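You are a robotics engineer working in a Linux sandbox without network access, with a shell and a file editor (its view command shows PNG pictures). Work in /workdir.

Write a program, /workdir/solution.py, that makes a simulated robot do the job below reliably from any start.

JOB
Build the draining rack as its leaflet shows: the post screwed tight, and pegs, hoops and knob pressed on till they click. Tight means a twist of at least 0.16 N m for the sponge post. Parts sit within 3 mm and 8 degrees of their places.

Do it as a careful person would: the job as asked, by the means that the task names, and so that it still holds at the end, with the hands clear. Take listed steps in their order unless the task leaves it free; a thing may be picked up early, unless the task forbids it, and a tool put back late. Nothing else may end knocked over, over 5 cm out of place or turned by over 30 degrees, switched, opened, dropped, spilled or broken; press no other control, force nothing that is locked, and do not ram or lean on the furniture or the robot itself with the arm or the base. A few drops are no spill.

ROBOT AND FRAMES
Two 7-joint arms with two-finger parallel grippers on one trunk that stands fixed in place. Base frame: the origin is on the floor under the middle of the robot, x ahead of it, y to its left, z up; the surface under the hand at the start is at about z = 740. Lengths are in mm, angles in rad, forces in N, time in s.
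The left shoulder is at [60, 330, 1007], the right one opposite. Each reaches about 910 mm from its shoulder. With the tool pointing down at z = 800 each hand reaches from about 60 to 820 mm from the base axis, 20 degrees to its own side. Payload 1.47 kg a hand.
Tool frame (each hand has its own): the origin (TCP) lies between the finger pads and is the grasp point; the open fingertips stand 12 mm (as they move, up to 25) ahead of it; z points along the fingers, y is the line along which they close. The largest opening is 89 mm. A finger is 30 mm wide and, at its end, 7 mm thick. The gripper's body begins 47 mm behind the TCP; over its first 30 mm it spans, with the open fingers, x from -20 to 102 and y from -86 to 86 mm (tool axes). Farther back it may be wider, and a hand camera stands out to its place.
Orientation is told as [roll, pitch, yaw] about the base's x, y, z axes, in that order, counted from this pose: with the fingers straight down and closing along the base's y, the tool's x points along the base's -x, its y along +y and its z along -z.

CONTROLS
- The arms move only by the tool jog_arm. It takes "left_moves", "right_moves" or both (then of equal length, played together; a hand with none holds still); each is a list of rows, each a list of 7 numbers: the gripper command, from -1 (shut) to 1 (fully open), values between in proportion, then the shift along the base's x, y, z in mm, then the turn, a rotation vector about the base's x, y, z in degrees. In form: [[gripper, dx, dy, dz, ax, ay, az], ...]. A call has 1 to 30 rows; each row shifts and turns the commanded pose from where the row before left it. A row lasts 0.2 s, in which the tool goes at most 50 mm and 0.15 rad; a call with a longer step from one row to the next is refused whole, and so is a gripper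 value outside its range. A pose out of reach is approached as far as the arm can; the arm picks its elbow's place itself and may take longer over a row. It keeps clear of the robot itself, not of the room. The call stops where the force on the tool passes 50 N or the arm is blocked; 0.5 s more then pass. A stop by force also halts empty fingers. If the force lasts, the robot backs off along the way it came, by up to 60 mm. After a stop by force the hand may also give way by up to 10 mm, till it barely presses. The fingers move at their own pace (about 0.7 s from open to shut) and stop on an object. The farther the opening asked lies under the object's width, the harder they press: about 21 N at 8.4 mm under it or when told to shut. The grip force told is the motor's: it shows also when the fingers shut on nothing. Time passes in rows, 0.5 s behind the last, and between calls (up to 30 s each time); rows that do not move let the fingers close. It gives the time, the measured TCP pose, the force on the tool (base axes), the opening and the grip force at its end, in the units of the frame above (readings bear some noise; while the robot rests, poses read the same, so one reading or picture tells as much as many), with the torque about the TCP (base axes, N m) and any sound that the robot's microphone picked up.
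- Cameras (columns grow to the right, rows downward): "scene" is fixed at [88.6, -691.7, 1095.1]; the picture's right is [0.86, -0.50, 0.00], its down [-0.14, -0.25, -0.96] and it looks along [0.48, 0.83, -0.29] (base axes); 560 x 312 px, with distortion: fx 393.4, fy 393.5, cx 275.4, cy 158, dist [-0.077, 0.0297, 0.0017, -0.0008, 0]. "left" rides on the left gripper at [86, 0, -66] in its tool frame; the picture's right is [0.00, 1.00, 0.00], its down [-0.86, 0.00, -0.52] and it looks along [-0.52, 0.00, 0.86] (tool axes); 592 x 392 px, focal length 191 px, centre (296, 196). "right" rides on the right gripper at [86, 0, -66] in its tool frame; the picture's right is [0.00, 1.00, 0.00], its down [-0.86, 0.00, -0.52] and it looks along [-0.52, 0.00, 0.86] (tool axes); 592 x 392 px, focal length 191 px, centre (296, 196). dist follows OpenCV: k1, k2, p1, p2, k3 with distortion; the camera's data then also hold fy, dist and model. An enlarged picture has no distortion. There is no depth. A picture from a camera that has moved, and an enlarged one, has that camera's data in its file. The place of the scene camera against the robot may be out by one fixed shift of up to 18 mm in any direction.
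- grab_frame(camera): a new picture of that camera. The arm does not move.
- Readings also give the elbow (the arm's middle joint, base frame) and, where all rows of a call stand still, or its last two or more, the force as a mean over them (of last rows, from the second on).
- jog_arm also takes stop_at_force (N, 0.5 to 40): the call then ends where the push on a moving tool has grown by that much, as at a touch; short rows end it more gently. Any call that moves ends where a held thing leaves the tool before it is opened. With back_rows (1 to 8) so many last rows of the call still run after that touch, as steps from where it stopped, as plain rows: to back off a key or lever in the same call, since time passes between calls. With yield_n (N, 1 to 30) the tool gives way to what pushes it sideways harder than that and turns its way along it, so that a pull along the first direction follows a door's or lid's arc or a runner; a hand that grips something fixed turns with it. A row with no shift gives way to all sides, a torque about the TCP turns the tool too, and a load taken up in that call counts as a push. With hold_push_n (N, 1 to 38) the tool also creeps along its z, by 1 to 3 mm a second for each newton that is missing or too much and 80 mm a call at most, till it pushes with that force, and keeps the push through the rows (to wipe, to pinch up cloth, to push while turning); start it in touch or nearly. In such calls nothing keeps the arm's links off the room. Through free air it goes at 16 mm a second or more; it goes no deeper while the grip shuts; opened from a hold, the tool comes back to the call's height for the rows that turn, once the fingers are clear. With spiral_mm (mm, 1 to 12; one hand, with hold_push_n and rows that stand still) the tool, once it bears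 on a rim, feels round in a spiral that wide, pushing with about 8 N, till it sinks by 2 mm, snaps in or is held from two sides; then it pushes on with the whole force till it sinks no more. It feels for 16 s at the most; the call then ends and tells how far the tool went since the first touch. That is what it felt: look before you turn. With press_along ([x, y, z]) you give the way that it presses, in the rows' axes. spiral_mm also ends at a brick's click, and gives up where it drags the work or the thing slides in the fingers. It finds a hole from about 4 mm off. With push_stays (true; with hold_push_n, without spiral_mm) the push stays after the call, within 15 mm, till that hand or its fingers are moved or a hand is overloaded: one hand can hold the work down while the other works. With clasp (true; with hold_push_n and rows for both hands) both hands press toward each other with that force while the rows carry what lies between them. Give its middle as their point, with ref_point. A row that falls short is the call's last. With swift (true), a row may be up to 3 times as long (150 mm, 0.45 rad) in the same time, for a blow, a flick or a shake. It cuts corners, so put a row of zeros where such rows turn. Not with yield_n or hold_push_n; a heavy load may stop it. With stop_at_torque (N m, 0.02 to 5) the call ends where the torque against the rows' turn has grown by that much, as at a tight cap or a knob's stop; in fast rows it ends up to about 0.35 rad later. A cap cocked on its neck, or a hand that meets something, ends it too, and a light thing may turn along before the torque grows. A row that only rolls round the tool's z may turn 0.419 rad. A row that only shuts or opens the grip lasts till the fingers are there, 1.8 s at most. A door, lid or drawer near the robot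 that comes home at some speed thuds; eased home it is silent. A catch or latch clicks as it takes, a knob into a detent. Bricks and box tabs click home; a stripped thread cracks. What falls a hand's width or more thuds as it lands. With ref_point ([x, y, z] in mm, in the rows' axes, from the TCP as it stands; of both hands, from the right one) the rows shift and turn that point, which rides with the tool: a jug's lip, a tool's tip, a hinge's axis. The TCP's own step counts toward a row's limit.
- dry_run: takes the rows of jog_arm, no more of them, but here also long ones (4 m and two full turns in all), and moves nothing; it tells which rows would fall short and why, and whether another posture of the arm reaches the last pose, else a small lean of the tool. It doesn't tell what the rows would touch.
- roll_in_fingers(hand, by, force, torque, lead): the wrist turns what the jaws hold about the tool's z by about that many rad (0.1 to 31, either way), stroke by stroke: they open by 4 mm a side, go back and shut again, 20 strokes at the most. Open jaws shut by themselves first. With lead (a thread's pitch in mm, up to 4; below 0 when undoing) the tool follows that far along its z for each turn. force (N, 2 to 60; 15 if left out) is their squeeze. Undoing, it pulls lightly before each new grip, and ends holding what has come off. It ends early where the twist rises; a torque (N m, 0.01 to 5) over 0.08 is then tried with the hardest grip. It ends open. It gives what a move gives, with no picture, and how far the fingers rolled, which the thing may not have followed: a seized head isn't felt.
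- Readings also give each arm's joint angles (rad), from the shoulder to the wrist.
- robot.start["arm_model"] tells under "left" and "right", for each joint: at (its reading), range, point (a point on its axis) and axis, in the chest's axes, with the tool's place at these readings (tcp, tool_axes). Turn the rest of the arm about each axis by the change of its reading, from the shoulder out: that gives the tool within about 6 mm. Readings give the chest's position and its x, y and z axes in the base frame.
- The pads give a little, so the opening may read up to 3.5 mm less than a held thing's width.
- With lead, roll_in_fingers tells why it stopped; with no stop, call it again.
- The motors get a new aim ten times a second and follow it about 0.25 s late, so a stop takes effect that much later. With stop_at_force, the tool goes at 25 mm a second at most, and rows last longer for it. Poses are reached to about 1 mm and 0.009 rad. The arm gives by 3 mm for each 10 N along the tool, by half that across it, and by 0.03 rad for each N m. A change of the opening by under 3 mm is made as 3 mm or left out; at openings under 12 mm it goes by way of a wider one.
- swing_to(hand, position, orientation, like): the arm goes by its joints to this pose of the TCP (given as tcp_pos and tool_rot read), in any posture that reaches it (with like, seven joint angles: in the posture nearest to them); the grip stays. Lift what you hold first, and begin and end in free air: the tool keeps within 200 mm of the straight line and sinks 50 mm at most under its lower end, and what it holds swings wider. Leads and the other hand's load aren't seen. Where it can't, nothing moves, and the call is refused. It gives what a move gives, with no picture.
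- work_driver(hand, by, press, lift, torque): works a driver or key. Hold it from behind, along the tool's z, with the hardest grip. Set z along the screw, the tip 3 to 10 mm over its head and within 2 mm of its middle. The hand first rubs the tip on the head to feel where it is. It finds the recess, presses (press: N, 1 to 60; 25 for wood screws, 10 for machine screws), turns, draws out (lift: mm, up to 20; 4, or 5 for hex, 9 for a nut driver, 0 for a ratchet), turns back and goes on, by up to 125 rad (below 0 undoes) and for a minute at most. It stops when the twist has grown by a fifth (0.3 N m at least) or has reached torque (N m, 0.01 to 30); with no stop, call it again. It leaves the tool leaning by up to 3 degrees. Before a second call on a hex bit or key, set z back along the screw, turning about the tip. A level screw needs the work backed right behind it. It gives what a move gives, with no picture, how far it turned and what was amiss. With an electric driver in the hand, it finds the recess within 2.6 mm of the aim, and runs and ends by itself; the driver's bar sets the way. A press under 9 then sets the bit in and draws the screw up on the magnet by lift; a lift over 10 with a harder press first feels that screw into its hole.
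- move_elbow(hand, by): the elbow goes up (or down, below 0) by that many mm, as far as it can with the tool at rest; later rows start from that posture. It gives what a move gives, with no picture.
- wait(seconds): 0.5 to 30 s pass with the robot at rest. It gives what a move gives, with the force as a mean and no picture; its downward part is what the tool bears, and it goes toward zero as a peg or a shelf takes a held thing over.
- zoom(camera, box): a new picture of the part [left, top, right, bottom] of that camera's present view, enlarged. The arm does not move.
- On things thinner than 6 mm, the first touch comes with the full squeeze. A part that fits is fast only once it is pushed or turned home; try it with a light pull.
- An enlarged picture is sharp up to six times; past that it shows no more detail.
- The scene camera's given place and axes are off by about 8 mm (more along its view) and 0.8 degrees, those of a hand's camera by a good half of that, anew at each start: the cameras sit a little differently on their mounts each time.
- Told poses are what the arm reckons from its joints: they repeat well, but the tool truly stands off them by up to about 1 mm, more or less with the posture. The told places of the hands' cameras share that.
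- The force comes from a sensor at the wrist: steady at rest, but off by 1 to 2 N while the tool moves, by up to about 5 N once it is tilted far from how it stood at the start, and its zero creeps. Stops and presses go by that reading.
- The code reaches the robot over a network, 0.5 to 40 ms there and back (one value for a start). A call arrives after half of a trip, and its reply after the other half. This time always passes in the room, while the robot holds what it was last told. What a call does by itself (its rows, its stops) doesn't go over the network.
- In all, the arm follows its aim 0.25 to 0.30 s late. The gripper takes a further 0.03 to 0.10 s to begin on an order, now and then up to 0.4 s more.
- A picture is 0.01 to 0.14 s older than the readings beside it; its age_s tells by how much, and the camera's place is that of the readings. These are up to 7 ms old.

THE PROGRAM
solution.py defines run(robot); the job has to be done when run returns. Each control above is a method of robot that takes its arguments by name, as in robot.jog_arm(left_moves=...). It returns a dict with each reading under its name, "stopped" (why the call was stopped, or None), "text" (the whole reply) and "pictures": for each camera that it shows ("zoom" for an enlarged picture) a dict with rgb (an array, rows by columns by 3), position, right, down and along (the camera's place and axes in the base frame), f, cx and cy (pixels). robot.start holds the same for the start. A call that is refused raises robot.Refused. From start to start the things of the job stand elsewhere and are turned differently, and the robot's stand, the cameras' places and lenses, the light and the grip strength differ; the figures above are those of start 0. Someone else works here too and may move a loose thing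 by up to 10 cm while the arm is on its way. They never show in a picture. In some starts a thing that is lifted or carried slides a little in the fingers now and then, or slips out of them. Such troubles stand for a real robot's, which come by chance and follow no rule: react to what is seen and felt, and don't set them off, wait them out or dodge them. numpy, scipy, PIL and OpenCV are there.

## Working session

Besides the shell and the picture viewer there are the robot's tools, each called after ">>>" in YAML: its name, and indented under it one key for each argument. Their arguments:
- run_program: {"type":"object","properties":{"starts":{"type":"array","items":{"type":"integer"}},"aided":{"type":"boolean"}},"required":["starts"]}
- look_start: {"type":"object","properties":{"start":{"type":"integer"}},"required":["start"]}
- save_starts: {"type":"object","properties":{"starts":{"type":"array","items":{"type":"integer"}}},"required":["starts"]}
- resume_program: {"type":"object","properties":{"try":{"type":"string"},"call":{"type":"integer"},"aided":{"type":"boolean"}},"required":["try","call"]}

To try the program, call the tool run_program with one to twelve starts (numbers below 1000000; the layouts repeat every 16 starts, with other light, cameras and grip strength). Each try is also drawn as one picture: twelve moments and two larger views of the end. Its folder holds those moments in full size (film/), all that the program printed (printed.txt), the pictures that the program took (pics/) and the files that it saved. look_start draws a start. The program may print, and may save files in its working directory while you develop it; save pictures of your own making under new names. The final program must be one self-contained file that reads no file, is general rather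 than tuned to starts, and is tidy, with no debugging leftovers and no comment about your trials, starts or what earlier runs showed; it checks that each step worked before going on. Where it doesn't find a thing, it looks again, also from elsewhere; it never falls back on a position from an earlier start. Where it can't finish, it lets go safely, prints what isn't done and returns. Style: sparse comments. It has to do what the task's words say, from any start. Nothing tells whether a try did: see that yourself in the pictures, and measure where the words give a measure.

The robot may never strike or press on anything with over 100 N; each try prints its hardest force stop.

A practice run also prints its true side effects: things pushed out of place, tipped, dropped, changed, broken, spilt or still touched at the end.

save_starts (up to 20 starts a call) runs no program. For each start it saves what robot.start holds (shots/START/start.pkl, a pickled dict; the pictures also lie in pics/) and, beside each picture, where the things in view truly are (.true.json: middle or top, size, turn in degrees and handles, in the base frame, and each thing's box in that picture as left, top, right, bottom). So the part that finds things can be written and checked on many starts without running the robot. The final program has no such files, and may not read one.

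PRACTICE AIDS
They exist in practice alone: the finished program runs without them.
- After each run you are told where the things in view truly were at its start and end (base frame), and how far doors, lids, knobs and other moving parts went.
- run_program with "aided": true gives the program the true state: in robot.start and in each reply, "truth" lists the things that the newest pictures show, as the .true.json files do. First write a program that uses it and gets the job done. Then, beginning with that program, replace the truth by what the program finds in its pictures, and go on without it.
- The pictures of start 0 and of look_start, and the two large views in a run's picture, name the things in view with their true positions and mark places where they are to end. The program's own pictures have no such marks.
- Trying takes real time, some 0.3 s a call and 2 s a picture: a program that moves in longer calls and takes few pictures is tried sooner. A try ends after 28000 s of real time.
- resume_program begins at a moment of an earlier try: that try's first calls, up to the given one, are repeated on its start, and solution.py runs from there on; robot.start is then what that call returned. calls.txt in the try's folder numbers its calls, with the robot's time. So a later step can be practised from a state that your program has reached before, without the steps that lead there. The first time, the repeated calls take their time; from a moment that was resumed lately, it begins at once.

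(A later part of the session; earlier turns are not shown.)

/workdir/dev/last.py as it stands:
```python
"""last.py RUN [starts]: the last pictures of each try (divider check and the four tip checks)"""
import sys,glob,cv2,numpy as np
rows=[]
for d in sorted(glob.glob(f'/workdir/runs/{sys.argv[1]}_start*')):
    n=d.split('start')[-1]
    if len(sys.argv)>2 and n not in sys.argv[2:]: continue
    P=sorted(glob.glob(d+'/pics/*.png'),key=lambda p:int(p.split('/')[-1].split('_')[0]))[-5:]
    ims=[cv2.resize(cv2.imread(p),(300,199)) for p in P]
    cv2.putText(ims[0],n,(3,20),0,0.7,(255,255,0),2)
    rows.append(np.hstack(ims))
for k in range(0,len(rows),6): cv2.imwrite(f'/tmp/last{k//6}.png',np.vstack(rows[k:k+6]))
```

>>> run_program:
  starts: [136,137,138,139,140,141,142,143,144,145,146,147]

```text
start 136: the program ran to its end; ended at 1061 s after 1046 calls; force stops 0; side effects: none; picture: runs/045_start136/film.png
truly, at the start (base frame, mm): draining rack base middle [655.0, -48.0, 752.0], turned 93.0 degrees; peg tip middle [544.0, 214.0, 750.0], turned -69.0 degrees; peg tip middle [573.0, 340.0, 750.0], turned 94.0 degrees; peg tip middle [434.0, -275.0, 750.0], turned 84.0 degrees; peg tip middle [470.0, 244.0, 750.0], turned -152.0 degrees; cutlery beaker middle [586.0, -255.0, 780.0], turned -112.0 degrees; cutlery divider middle [834.0, -347.0, 788.0], turned 78.0 degrees; sponge dish middle [487.0, -176.0, 747.0], turned -86.0 degrees; brush hanger middle [494.0, -31.0, 747.0], turned 104.0 degrees; plate hoop middle [781.0, 290.0, 779.0], turned -112.0 degrees; plate hoop middle [651.0, 269.0, 779.0], turned -63.0 degrees; plate hoop middle [594.0, 142.0, 779.0], turned -84.0 degrees; plate hoop middle [706.0, 179.0, 779.0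], turned -99.0 degrees; cup peg middle [483.0, 166.0, 750.0], turned 150.0 degrees; cup peg middle [822.0, 209.0, 750.0], turned 12.0 degrees; cup peg middle [480.0, 59.0, 750.0], turned -126.0 degrees
truly, at the end (base frame, mm): draining rack base middle [655.0, -48.0, 752.0], turned 93.0 degrees; peg tip middle [600.0, -75.0, 833.0], turned -51.0 degrees; peg tip middle [598.0, -29.0, 833.0], turned 7.0 degrees; peg tip middle [603.0, -121.0, 832.0], turned 124.0 degrees; peg tip middle [606.0, -167.0, 833.0], turned -150.0 degrees; cutlery beaker middle [687.0, 50.0, 792.0], turned -124.0 degrees; cutlery divider middle [687.0, 50.0, 804.0], turned 93.0 degrees; sponge dish middle [600.0, 45.0, 810.0], turned -97.0 degrees; brush hanger middle [600.0, 45.0, 851.0], turned -146.0 degrees; plate hoop middle [687.0, -162.0, 791.0], turned -87.0 degrees; plate hoop middle [681.0, -60.0, 791.0], turned -87.0 degrees; plate hoop middle [685.0, -128.0, 791.0], turned -87.0 degrees; plate hoop middle [683.0, -94.0, 791.0], turned -87.0 degrees; cup peg middle [603.0, -121.0, 793.0], turned 157.0 degrees; cup peg middle [598.0, -29.0, 793.0], turned 155.0 degrees; cup peg middle [605.0, -167.0, 793.0], turned 134.0 degrees
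The rack is built.

start 137: the program ran to its end; ended at 810 s after 845 calls; force stops 0; side effects: none; picture: runs/045_start137/film.png
truly, at the start (base frame, mm): draining rack base middle [591.0, -95.0, 752.0], turned -88.0 degrees; peg tip middle [740.0, 175.0, 750.0], turned 18.0 degrees; peg tip middle [457.0, 27.0, 750.0], turned -116.0 degrees; peg tip middle [462.0, -177.0, 750.0], turned -170.0 degrees; peg tip middle [468.0, -25.0, 750.0], turned 146.0 degrees; cutlery beaker middle [451.0, -304.0, 780.0], turned 161.0 degrees; cutlery divider middle [386.0, -191.0, 788.0], turned -165.0 degrees; sponge dish middle [508.0, -416.0, 747.0], turned -30.0 degrees; brush hanger middle [357.0, -325.0, 747.0], turned 75.0 degrees; plate hoop middle [560.0, 260.0, 779.0], turned -76.0 degrees; plate hoop middle [610.0, 191.0, 779.0], turned -67.0 degrees; plate hoop middle [500.0, 117.0, 779.0], turned -95.0 degrees; plate hoop middle [631.0, 114.0, 779.0], turned -111.0 degrees; cup peg middle [385.0, 343.0, 750.0], turned -178.0 degrees; cup peg middle [343.0, 126.0, 750.0], turned -135.0 degrees; cup peg middle [364.0, 41.0, 750.0], turned -150.0 degrees
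truly, at the end (base frame, mm): draining rack base middle [591.0, -95.0, 752.0], turned -88.0 degrees; peg tip middle [647.0, -115.0, 833.0], turned 50.0 degrees; peg tip middle [644.0, 23.0, 833.0], turned -38.0 degrees; peg tip middle [647.0, -69.0, 833.0], turned -167.0 degrees; peg tip middle [646.0, -23.0, 833.0], turned 148.0 degrees; cutlery beaker middle [556.0, -192.0, 792.0], turned -167.0 degrees; cutlery divider middle [556.0, -192.0, 804.0], turned -178.0 degrees; sponge dish middle [644.0, -189.0, 810.0], turned -134.0 degrees; brush hanger middle [643.0, -189.0, 851.0], turned 32.0 degrees; plate hoop middle [565.0, -81.0, 791.0], turned -88.0 degrees; plate hoop middle [562.0, 21.0, 791.0], turned -88.0 degrees; plate hoop middle [563.0, -13.0, 791.0], turned -88.0 degrees; plate hoop middle [564.0, -47.0, 791.0], turned -88.0 degrees; cup peg middle [648.0, -115.0, 793.0], turned -92.0 degrees; cup peg middle [645.0, -23.0, 793.0], turned -152.0 degrees; cup peg middle [644.0, 23.0, 793.0], turned 170.0 degrees
The rack is built.

start 138: the program ran to its end; ended at 905 s after 915 calls; force stops 0; side effects: none; picture: runs/045_start138/film.png
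truly, at the start (base frame, mm): draining rack base middle [677.0, 50.0, 752.0], turned -90.0 degrees; peg tip middle [614.0, 335.0, 750.0], turned -92.0 degrees; peg tip middle [495.0, 179.0, 750.0], turned -105.0 degrees; peg tip middle [485.0, 320.0, 750.0], turned -54.0 degrees; peg tip middle [509.0, -93.0, 750.0], turned -46.0 degrees; cutlery beaker middle [718.0, -244.0, 780.0], turned -140.0 degrees; cutlery divider middle [814.0, -228.0, 788.0], turned -78.0 degrees; sponge dish middle [476.0, 18.0, 747.0], turned 75.0 degrees; brush hanger middle [731.0, -145.0, 747.0], turned -98.0 degrees; plate hoop middle [740.0, 388.0, 779.0], turned -95.0 degrees; plate hoop middle [790.0, 328.0, 779.0], turned -101.0 degrees; plate hoop middle [662.0, 282.0, 779.0], turned -95.0 degrees; plate hoop middle [607.0, 228.0, 779.0], turned -78.0 degrees; cup peg middle [519.0, 422.0, 750.0], turned -169.0 degrees; cup peg middle [499.0, 244.0, 750.0], turned -147.0 degrees; cup peg middle [508.0, 128.0, 750.0], turned -132.0 degrees
truly, at the end (base frame, mm): draining rack base middle [646.0, 29.0, 752.0], turned -97.0 degrees; peg tip middle [699.0, -1.0, 833.0], turned -69.0 degrees; peg tip middle [717.0, 136.0, 833.0], turned -113.0 degrees; peg tip middle [705.0, 45.0, 833.0], turned -107.0 degrees; peg tip middle [711.0, 90.0, 833.0], turned -53.0 degrees; cutlery beaker middle [597.0, -61.0, 792.0], turned -148.0 degrees; sponge dish middle [683.0, -73.0, 810.0], turned 62.0 degrees; brush hanger middle [684.0, -73.0, 851.0], turned 143.0 degrees; plate hoop middle [622.0, 46.0, 791.0], turned -97.0 degrees; plate hoop middle [627.0, 80.0, 791.0], turned -97.0 degrees; plate hoop middle [636.0, 147.0, 791.0], turned -97.0 degrees; plate hoop middle [631.0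, 113.0, 791.0], turned -97.0 degrees; cup peg middle [717.0, 136.0, 793.0], turned -116.0 degrees; cup peg middle [699.0, -1.0, 793.0], turned 175.0 degrees; cup peg middle [705.0, 45.0, 793.0], turned 176.0 degrees; cup peg middle [711.0, 91.0, 793.0], turned -172.0 degrees
sponge dish: the fingers did not shut on the sponge dish
The rack is built.

start 139: the program ran to its end; ended at 949 s after 970 calls; force stops 0; side effects: none; picture: runs/045_start139/film.png
truly, at the start (base frame, mm): draining rack base middle [677.0, 0.0, 752.0], turned -90.0 degrees; peg tip middle [452.0, 96.0, 750.0], turned -174.0 degrees; peg tip middle [519.0, 374.0, 750.0], turned 16.0 degrees; peg tip middle [451.0, -129.0, 750.0], turned 162.0 degrees; peg tip middle [520.0, 304.0, 750.0], turned 93.0 degrees; cutlery beaker middle [722.0, -204.0, 780.0], turned -166.0 degrees; cutlery divider middle [520.0, -303.0, 788.0], turned 50.0 degrees; sponge dish middle [592.0, -198.0, 747.0], turned -75.0 degrees; brush hanger middle [475.0, -221.0, 747.0], turned 22.0 degrees; plate hoop middle [709.0, 347.0, 779.0], turned -98.0 degrees; plate hoop middle [625.0, 286.0, 779.0], turned -85.0 degrees; plate hoop middle [796.0, 246.0, 779.0], turned -70.0 degrees; plate hoop middle [670.0, 226.0, 779.0], turned -91.0 degrees; cup peg middle [547.0, 212.0, 750.0], turned -172.0 degrees; cup peg middle [513.0, -50.0, 750.0], turned -76.0 degrees; cup peg middle [511.0, 109.0, 750.0], turned -145.0 degrees
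truly, at the end (base frame, mm): draining rack base middle [658.0, -13.0, 752.0], turned -95.0 degrees; peg tip middle [720.0, 51.0, 833.0], turned -179.0 degrees; peg tip middle [724.0, 97.0, 833.0], turned -5.0 degrees; peg tip middle [716.0, 6.0, 833.0], turned 141.0 degrees; peg tip middle [712.0, -39.0, 833.0], turned 133.0 degrees; cutlery beaker middle [613.0, -105.0, 792.0], turned 173.0 degrees; sponge dish middle [700.0, -112.0, 810.0], turned -110.0 degrees; brush hanger middle [700.0, -113.0, 851.0], turned 86.0 degrees; plate hoop middle [636.0, 37.0, 791.0], turned -95.0 degrees; plate hoop middle [639.0, 71.0, 791.0], turned -95.0 degrees; plate hoop middle [633.0, 3.0, 791.0], turned -95.0 degrees; plate hoop middle [642.0, 105.0, 791.0], turned -95.0 degrees; cup peg middle [720.0, 52.0, 793.0], turned -166.0 degrees; cup peg middle [712.0, -40.0, 793.0], turned -113.0 degrees; cup peg middle [716.0, 6.0, 793.0], turned -143.0 degrees; cup peg middle [724.0, 98.0, 793.0], turned -174.0 degrees
sponge post: the cutlery beaker was in the way
cutlery divider: the fingers did not shut on the cutlery divider
The rack is built.

start 140: the program ran to its end; ended at 911 s after 932 calls; force stops 0; side effects: none; picture: runs/045_start140/film.png
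truly, at the start (base frame, mm): draining rack base middle [602.0, -103.0, 752.0], turned -85.0 degrees; peg tip middle [471.0, -110.0, 750.0], turned 104.0 degrees; peg tip middle [763.0, 238.0, 750.0], turned -160.0 degrees; peg tip middle [397.0, 154.0, 750.0], turned 133.0 degrees; peg tip middle [502.0, 70.0, 750.0], turned -6.0 degrees; cutlery beaker middle [752.0, -360.0, 780.0], turned 7.0 degrees; cutlery divider middle [670.0, -352.0, 788.0], turned 87.0 degrees; sponge dish middle [592.0, -389.0, 747.0], turned -88.0 degrees; brush hanger middle [480.0, -399.0, 747.0], turned 99.0 degrees; plate hoop middle [654.0, 225.0, 779.0], turned -98.0 degrees; plate hoop middle [613.0, 180.0, 779.0], turned -86.0 degrees; plate hoop middle [625.0, 131.0, 779.0], turned -76.0 degrees; plate hoop middle [578.0, 78.0, 779.0], turned -98.0 degrees; cup peg middle [474.0, 312.0, 750.0], turned 53.0 degrees; cup peg middle [506.0, 173.0, 750.0], turned -134.0 degrees; cup peg middle [815.0, 164.0, 750.0], turned 179.0 degrees
truly, at the end (base frame, mm): draining rack base middle [603.0, -103.0, 752.0], turned -84.0 degrees; peg tip middle [649.0, 18.0, 833.0], turned -161.0 degrees; peg tip middle [662.0, -119.0, 833.0], turned 167.0 degrees; peg tip middle [653.0, -27.0, 833.0], turned 138.0 degrees; peg tip middle [657.0, -73.0, 833.0], turned -61.0 degrees; cutlery beaker middle [575.0, -201.0, 792.0], turned 27.0 degrees; cutlery divider middle [575.0, -202.0, 804.0], turned 95.0 degrees; sponge dish middle [663.0, -193.0, 810.0], turned 171.0 degrees; brush hanger middle [663.0, -193.0, 851.0], turned 96.0 degrees; plate hoop middle [576.0, -91.0, 791.0], turned -84.0 degrees; plate hoop middle [569.0, -23.0, 791.0], turned -84.0 degrees; plate hoop middle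 [573.0, -57.0, 791.0], turned -84.0 degrees; plate hoop middle [566.0, 10.0, 791.0], turned -84.0 degrees; cup peg middle [657.0, -73.0, 793.0], turned -171.0 degrees; cup peg middle [648.0, 18.0, 793.0], turned -144.0 degrees; cup peg middle [661.0, -119.0, 793.0], turned 41.0 degrees
peg tip: the fingers did not shut on the peg tip
The rack is built.

start 141: the program ran to its end; ended at 970 s after 1015 calls; force stops 0; side effects: none; picture: runs/045_start141/film.png
truly, at the start (base frame, mm): draining rack base middle [677.0, -157.0, 752.0], turned -91.0 degrees; peg tip middle [436.0, 161.0, 750.0], turned -89.0 degrees; peg tip middle [504.0, 64.0, 750.0], turned 25.0 degrees; peg tip middle [549.0, 177.0, 750.0], turned 159.0 degrees; peg tip middle [439.0, 81.0, 750.0], turned -113.0 degrees; cutlery beaker middle [508.0, -324.0, 780.0], turned 12.0 degrees; cutlery divider middle [506.0, -430.0, 788.0], turned -136.0 degrees; sponge dish middle [665.0, -438.0, 747.0], turned -140.0 degrees; brush hanger middle [456.0, -239.0, 747.0], turned -129.0 degrees; plate hoop middle [748.0, 190.0, 779.0], turned -68.0 degrees; plate hoop middle [641.0, 179.0, 779.0], turned -109.0 degrees; plate hoop middle [701.0, 95.0, 779.0], turned -99.0 degrees; plate hoop middle [710.0, 27.0, 779.0], turned -99.0 degrees; cup peg middle [515.0, -99.0, 750.0], turned 131.0 degrees; cup peg middle [524.0, 0.0, 750.0], turned -133.0 degrees; cup peg middle [564.0, 123.0, 750.0], turned -126.0 degrees
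truly, at the end (base frame, mm): draining rack base middle [677.0, -158.0, 752.0], turned -91.0 degrees; peg tip middle [733.0, -180.0, 833.0], turned -135.0 degrees; peg tip middle [736.0, -42.0, 833.0], turned -23.0 degrees; peg tip middle [735.0, -89.0, 833.0], turned -177.0 degrees; peg tip middle [734.0, -134.0, 833.0], turned -170.0 degrees; cutlery beaker middle [639.0, -253.0, 792.0], turned 0.0 degrees; cutlery divider middle [638.0, -253.0, 804.0], turned -91.0 degrees; sponge dish middle [726.0, -255.0, 810.0], turned -6.0 degrees; brush hanger middle [726.0, -255.0, 851.0], turned -91.0 degrees; plate hoop middle [652.0, -109.0, 791.0], turned -91.0 degrees; plate hoop middle [651.0, -143.0, 791.0], turned -91.0 degrees; plate hoop middle [652.0, -75.0, 791.0], turned -91.0 degrees; plate hoop middle [653.0, -41.0, 791.0], turned -91.0 degrees; cup peg middle [733.0, -181.0, 793.0], turned -117.0 degrees; cup peg middle [734.0, -135.0, 793.0], turned -4.0 degrees; cup peg middle [735.0, -43.0, 793.0], turned -177.0 degrees
cup peg: the cup peg has slipped out of the fingers
cup peg: the cup peg has slipped out of the fingers
The rack is built.

start 142: the program ran to its end; ended at 1116 s after 1066 calls; force stops 0; side effects: none; picture: runs/045_start142/film.png
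truly, at the start (base frame, mm): draining rack base middle [627.0, -50.0, 752.0], turned -90.0 degrees; peg tip middle [488.0, -38.0, 750.0], turned -22.0 degrees; peg tip middle [414.0, 342.0, 750.0], turned -12.0 degrees; peg tip middle [433.0, -40.0, 750.0], turned 92.0 degrees; peg tip middle [390.0, -18.0, 750.0], turned 139.0 degrees; cutlery beaker middle [672.0, -293.0, 780.0], turned -80.0 degrees; cutlery divider middle [760.0, -369.0, 788.0], turned -47.0 degrees; sponge dish middle [434.0, -121.0, 747.0], turned 62.0 degrees; brush hanger middle [547.0, -333.0, 747.0], turned -7.0 degrees; plate hoop middle [644.0, 300.0, 779.0], turned -108.0 degrees; plate hoop middle [650.0, 229.0, 779.0], turned -98.0 degrees; plate hoop middle [534.0, 215.0, 779.0], turned -114.0 degrees; plate hoop middle [672.0, 176.0, 779.0], turned -92.0 degrees; cup peg middle [504.0, 124.0, 750.0], turned -135.0 degrees; cup peg middle [439.0, 252.0, 750.0], turned -111.0 degrees; cup peg middle [534.0, 309.0, 750.0], turned 119.0 degrees
truly, at the end (base frame, mm): draining rack base middle [627.0, -50.0, 752.0], turned -90.0 degrees; peg tip middle [683.0, 66.0, 832.0], turned -7.0 degrees; peg tip middle [683.0, -27.0, 833.0], turned 142.0 degrees; peg tip middle [684.0, -72.0, 833.0], turned -20.0 degrees; peg tip middle [683.0, 20.0, 833.0], turned 66.0 degrees; cutlery beaker middle [589.0, -146.0, 792.0], turned -20.0 degrees; cutlery divider middle [589.0, -145.0, 804.0], turned 0.0 degrees; sponge dish middle [677.0, -147.0, 810.0], turned 77.0 degrees; brush hanger middle [677.0, -146.0, 851.0], turned -16.0 degrees; plate hoop middle [601.0, -2.0, 791.0], turned -90.0 degrees; plate hoop middle [601.0, 32.0, 791.0], turned -90.0 degrees; plate hoop middle [601.0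, -36.0, 791.0], turned -90.0 degrees; plate hoop middle [601.0, 66.0, 791.0], turned -90.0 degrees; cup peg middle [683.0, 66.0, 793.0], turned -168.0 degrees; cup peg middle [683.0, -72.0, 793.0], turned -109.0 degrees; cup peg middle [683.0, -26.0, 793.0], turned -64.0 degrees
peg tip: the peg tip has slipped out of the fingers
peg tip: the fingers did not shut on the peg tip
sponge post: the sponge post has slipped out of the fingers
The rack is built.

start 143: the program ran to its end; ended at 2726 s after 3125 calls; force stops 0; side effects: none; picture: runs/045_start143/film.png
truly, at the start (base frame, mm): draining rack base middle [661.0, -2.0, 752.0], turned -88.0 degrees; peg tip middle [439.0, 144.0, 750.0], turned 79.0 degrees; peg tip middle [477.0, -33.0, 750.0], turned 2.0 degrees; peg tip middle [516.0, 328.0, 750.0], turned -14.0 degrees; peg tip middle [541.0, -181.0, 750.0], turned -119.0 degrees; cutlery beaker middle [725.0, -218.0, 780.0], turned -53.0 degrees; cutlery divider middle [522.0, -289.0, 788.0], turned 172.0 degrees; sponge dish middle [609.0, -258.0, 747.0], turned 162.0 degrees; brush hanger middle [691.0, -338.0, 747.0], turned 172.0 degrees; plate hoop middle [778.0, 321.0, 779.0], turned -86.0 degrees; plate hoop middle [809.0, 276.0, 779.0], turned -87.0 degrees; plate hoop middle [687.0, 241.0, 779.0], turned -102.0 degrees; plate hoop middle [701.0, 183.0, 779.0], turned -98.0 degrees; cup peg middle [509.0, 250.0, 750.0], turned 141.0 degrees; cup peg middle [450.0, 339.0, 750.0], turned 127.0 degrees; cup peg middle [592.0, 220.0, 750.0], turned -168.0 degrees
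truly, at the end (base frame, mm): draining rack base middle [662.0, -8.0, 752.0], turned -88.0 degrees; peg tip middle [717.0, 18.0, 832.0], turned 22.0 degrees; peg tip middle [714.0, 110.0, 833.0], turned -11.0 degrees; peg tip middle [715.0, 64.0, 832.0], turned 3.0 degrees; peg tip middle [718.0, -28.0, 833.0], turned -146.0 degrees; cutlery beaker middle [629.0, -105.0, 792.0], turned -66.0 degrees; cutlery divider middle [630.0, -105.0, 804.0], turned -178.0 degrees; sponge dish middle [716.0, -102.0, 810.0], turned 147.0 degrees; brush hanger middle [715.0, -102.0, 851.0], turned -147.0 degrees; plate hoop middle [633.0, 73.0, 791.0], turned -88.0 degrees; plate hoop middle [636.0, 5.0, 791.0], turned -88.0 degrees; plate hoop middle [632.0, 107.0, 791.0], turned -88.0 degrees; plate hoop middle [634.0, 39.0, 791.0], turned -88.0 degrees; cup peg middle [714.0, 110.0, 793.0], turned -174.0 degrees; cup peg middle [719.0, -28.0, 793.0], turned -174.0 degrees; cup peg middle [715.0, 64.0, 793.0], turned -121.0 degrees
sponge dish: the sponge dish does not go onto its seat
sponge dish: the sponge dish does not go onto its seat
brush hanger: the brush hanger does not go onto its seat
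The rack is built.

start 144: the program ran to its end; ended at 967 s after 985 calls; force stops 0; side effects: none; picture: runs/045_start144/film.png
truly, at the start (base frame, mm): draining rack base middle [637.0, 6.0, 752.0], turned -92.0 degrees; peg tip middle [421.0, 197.0, 750.0], turned 54.0 degrees; peg tip middle [519.0, 69.0, 750.0], turned -105.0 degrees; peg tip middle [498.0, 203.0, 750.0], turned -26.0 degrees; peg tip middle [523.0, 363.0, 750.0], turned -176.0 degrees; cutlery beaker middle [660.0, -231.0, 780.0], turned -94.0 degrees; cutlery divider middle [514.0, -248.0, 788.0], turned -19.0 degrees; sponge dish middle [572.0, -330.0, 747.0], turned 80.0 degrees; brush hanger middle [501.0, -29.0, 747.0], turned -171.0 degrees; plate hoop middle [552.0, 277.0, 779.0], turned -119.0 degrees; plate hoop middle [675.0, 321.0, 779.0], turned -112.0 degrees; plate hoop middle [674.0, 258.0, 779.0], turned -106.0 degrees; plate hoop middle [632.0, 200.0, 779.0], turned -84.0 degrees; cup peg middle [833.0, 269.0, 750.0], turned 43.0 degrees; cup peg middle [427.0, 68.0, 750.0], turned -108.0 degrees; cup peg middle [412.0, 286.0, 750.0], turned -177.0 degrees
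truly, at the end (base frame, mm): draining rack base middle [637.0, 6.0, 752.0], turned -92.0 degrees; peg tip middle [696.0, 74.0, 833.0], turned 35.0 degrees; peg tip middle [694.0, 27.0, 833.0], turned -154.0 degrees; peg tip middle [698.0, 120.0, 833.0], turned 0.0 degrees; peg tip middle [693.0, -19.0, 833.0], turned 62.0 degrees; cutlery beaker middle [596.0, -89.0, 792.0], turned -81.0 degrees; sponge dish middle [683.0, -92.0, 810.0], turned 32.0 degrees; brush hanger middle [683.0, -93.0, 851.0], turned 147.0 degrees; plate hoop middle [616.0, 123.0, 791.0], turned -92.0 degrees; plate hoop middle [612.0, 21.0, 791.0], turned -92.0 degrees; plate hoop middle [613.0, 55.0, 791.0], turned -92.0 degrees; plate hoop middle [614.0, 89.0, 791.0], turned -92.0 degrees; cup peg middle [693.0, -18.0, 793.0], turned -142.0 degrees; cup peg middle [698.0, 120.0, 793.0], turned -156.0 degrees; cup peg middle [696.0, 74.0, 793.0], turned -101.0 degrees; cup peg middle [694.0, 28.0, 793.0], turned -157.0 degrees
The rack is built.

start 145: the program ran to its end; ended at 888 s after 932 calls; force stops 0; side effects: none; picture: runs/045_start145/film.png
truly, at the start (base frame, mm): draining rack base middle [637.0, -20.0, 752.0], turned -91.0 degrees; peg tip middle [451.0, 313.0, 750.0], turned -16.0 degrees; peg tip middle [410.0, 347.0, 750.0], turned 73.0 degrees; peg tip middle [512.0, 212.0, 750.0], turned -100.0 degrees; peg tip middle [561.0, 153.0, 750.0], turned -41.0 degrees; cutlery beaker middle [505.0, -222.0, 780.0], turned 59.0 degrees; cutlery divider middle [734.0, -273.0, 788.0], turned 74.0 degrees; sponge dish middle [406.0, -268.0, 747.0], turned 86.0 degrees; brush hanger middle [440.0, 36.0, 747.0], turned 83.0 degrees; plate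 hoop middle [587.0, 361.0, 779.0], turned -104.0 degrees; plate hoop middle [662.0, 282.0, 779.0], turned -84.0 degrees; plate hoop middle [643.0, 232.0, 779.0], turned -91.0 degrees; plate hoop middle [674.0, 162.0, 779.0], turned -104.0 degrees; cup peg middle [768.0, 284.0, 750.0], turned -68.0 degrees; cup peg middle [463.0, 196.0, 750.0], turned -139.0 degrees; cup peg middle [381.0, 250.0, 750.0], turned -141.0 degrees
truly, at the end (base frame, mm): draining rack base middle [637.0, -20.0, 752.0], turned -91.0 degrees; peg tip middle [694.0, 3.0, 833.0], turned 59.0 degrees; peg tip middle [693.0, -43.0, 833.0], turned -62.0 degrees; peg tip middle [696.0, 95.0, 833.0], turned -115.0 degrees; peg tip middle [695.0, 49.0, 833.0], turned -117.0 degrees; cutlery beaker middle [597.0, -115.0, 792.0], turned 59.0 degrees; cutlery divider middle [597.0, -115.0, 804.0], turned 90.0 degrees; sponge dish middle [685.0, -117.0, 810.0], turned 85.0 degrees; brush hanger middle [685.0, -117.0, 851.0], turned 29.0 degrees; plate hoop middle [611.0, -5.0, 791.0], turned -91.0 degrees; plate hoop middle [612.0, 29.0, 791.0], turned -91.0 degrees; plate hoop middle [613.0, 63.0, 791.0], turned -91.0 degrees; plate hoop middle [613.0, 97.0, 791.0], turned -91.0 degrees; cup peg middle [693.0, -43.0, 793.0], turned -177.0 degrees; cup peg middle [696.0, 95.0, 793.0], turned -157.0 degrees; cup peg middle [695.0, 49.0, 793.0], turned -177.0 degrees
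The rack is built.

start 146: the program ran to its end; ended at 878 s after 892 calls; force stops 0; side effects: none; picture: runs/045_start146/film.png
truly, at the start (base frame, mm): draining rack base middle [687.0, -112.0, 752.0], turned -87.0 degrees; peg tip middle [548.0, 149.0, 750.0], turned -41.0 degrees; peg tip middle [645.0, 131.0, 750.0], turned 73.0 degrees; peg tip middle [484.0, 94.0, 750.0], turned 40.0 degrees; peg tip middle [591.0, 191.0, 750.0], turned 1.0 degrees; cutlery beaker middle [686.0, -332.0, 780.0], turned -86.0 degrees; cutlery divider middle [819.0, -404.0, 788.0], turned 55.0 degrees; sponge dish middle [560.0, -329.0, 747.0], turned 162.0 degrees; brush hanger middle [473.0, -316.0, 747.0], turned 72.0 degrees; plate hoop middle [785.0, 256.0, 779.0], turned -78.0 degrees; plate hoop middle [689.0, 191.0, 779.0], turned -82.0 degrees; plate hoop middle [735.0, 131.0, 779.0], turned -80.0 degrees; plate hoop middle [647.0, 64.0, 779.0], turned -84.0 degrees; cup peg middle [449.0, 264.0, 750.0], turned 178.0 degrees; cup peg middle [526.0, 5.0, 750.0], turned 176.0 degrees; cup peg middle [534.0, -141.0, 750.0], turned -100.0 degrees
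truly, at the end (base frame, mm): draining rack base middle [687.0, -112.0, 752.0], turned -87.0 degrees; peg tip middle [737.0, 6.0, 833.0], turned -69.0 degrees; peg tip middle [744.0, -132.0, 833.0], turned 166.0 degrees; peg tip middle [743.0, -85.0, 833.0], turned 41.0 degrees; peg tip middle [740.0, -40.0, 833.0], turned 33.0 degrees; cutlery beaker middle [655.0, -210.0, 792.0], turned -83.0 degrees; cutlery divider middle [654.0, -210.0, 804.0], turned 93.0 degrees; sponge dish middle [742.0, -206.0, 810.0], turned 164.0 degrees; brush hanger middle [742.0, -206.0, 851.0], turned 33.0 degrees; plate hoop middle [660.0, -99.0, 791.0], turned -87.0 degrees; plate hoop middle [657.0, -31.0, 791.0], turned -87.0 degrees; plate hoop middle [658.0, -65.0, 791.0], turned -87.0 degrees; plate hoop middle [655.0, 2.0, 791.0], turned -87.0 degrees; cup peg middle [739.0, -39.0, 793.0], turned -151.0 degrees; cup peg middle [737.0, 6.0, 793.0], turned -135.0 degrees; cup peg middle [742.0, -85.0, 793.0], turned -137.0 degrees
The rack is built.

start 147: the program ran to its end; ended at 1008 s after 1032 calls; force stops 0; side effects: none; picture: runs/045_start147/film.png
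truly, at the start (base frame, mm): draining rack base middle [639.0, -87.0, 752.0], turned -89.0 degrees; peg tip middle [531.0, 336.0, 750.0], turned -18.0 degrees; peg tip middle [466.0, -118.0, 750.0], turned 68.0 degrees; peg tip middle [501.0, 247.0, 750.0], turned 106.0 degrees; peg tip middle [501.0, -270.0, 750.0], turned -9.0 degrees; cutlery beaker middle [424.0, -238.0, 780.0], turned -23.0 degrees; cutlery divider middle [796.0, -395.0, 788.0], turned -55.0 degrees; sponge dish middle [391.0, -366.0, 747.0], turned -144.0 degrees; brush hanger middle [476.0, -50.0, 747.0], turned 45.0 degrees; plate hoop middle [692.0, 247.0, 779.0], turned -92.0 degrees; plate hoop middle [691.0, 194.0, 779.0], turned -86.0 degrees; plate hoop middle [598.0, 136.0, 779.0], turned -103.0 degrees; plate hoop middle [662.0, 83.0, 779.0], turned -92.0 degrees; cup peg middle [426.0, 98.0, 750.0], turned -76.0 degrees; cup peg middle [582.0, 210.0, 750.0], turned -87.0 degrees; cup peg middle [368.0, -16.0, 750.0], turned 99.0 degrees
truly, at the end (base frame, mm): draining rack base middle [640.0, -88.0, 752.0], turned -89.0 degrees; peg tip middle [697.0, -109.0, 833.0], turned 14.0 degrees; peg tip middle [694.0, 28.0, 832.0], turned 55.0 degrees; peg tip middle [695.0, -18.0, 833.0], turned 62.0 degrees; peg tip middle [696.0, -63.0, 833.0], turned -126.0 degrees; cutlery beaker middle [604.0, -184.0, 792.0], turned 150.0 degrees; cutlery divider middle [605.0, -184.0, 804.0], turned 1.0 degrees; sponge dish middle [692.0, -183.0, 810.0], turned 142.0 degrees; brush hanger middle [691.0, -183.0, 851.0], turned 91.0 degrees; plate hoop middle [614.0, -74.0, 791.0], turned -89.0 degrees; plate hoop middle [612.0, 28.0, 791.0], turned -89.0 degrees; plate hoop middle [613.0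, -6.0, 791.0], turned -89.0 degrees; plate hoop middle [613.0, -40.0, 791.0], turned -89.0 degrees; cup peg middle [695.0, -17.0, 793.0], turned -92.0 degrees; cup peg middle [696.0, -109.0, 793.0], turned -153.0 degrees; cup peg middle [694.0, 29.0, 793.0], turned -92.0 degrees
cup peg: the cup peg has slipped out of the fingers
cup peg: the cup peg has shifted between the fingers
cutlery beaker: the cutlery beaker has slipped out of the fingers
The rack is built.
```

```bash
cd /workdir && python3 dev/last.py 045 && ls /tmp/last*.png && ls runs/045_start143 && cat runs/045_start143/printed.txt | head -20 && ls runs/045_start143/pics | wc -l && grep -c . runs/045_start143/calls.txt && head -5 runs/045_start143/calls.txt
```

```text
/tmp/last0.png
/tmp/last1.png
calls.txt
film
film.png
pics
printed.txt
solution.py
sponge dish: the sponge dish does not go onto its seat
sponge dish: the sponge dish does not go onto its seat
brush hanger: the brush hanger does not go onto its seat
The rack is built.
430
3125
1 5.6 s jog_arm
2 6.7 s wait
3 6.8 s grab_frame
4 7.9 s wait
5 7.9 s grab_frame
```

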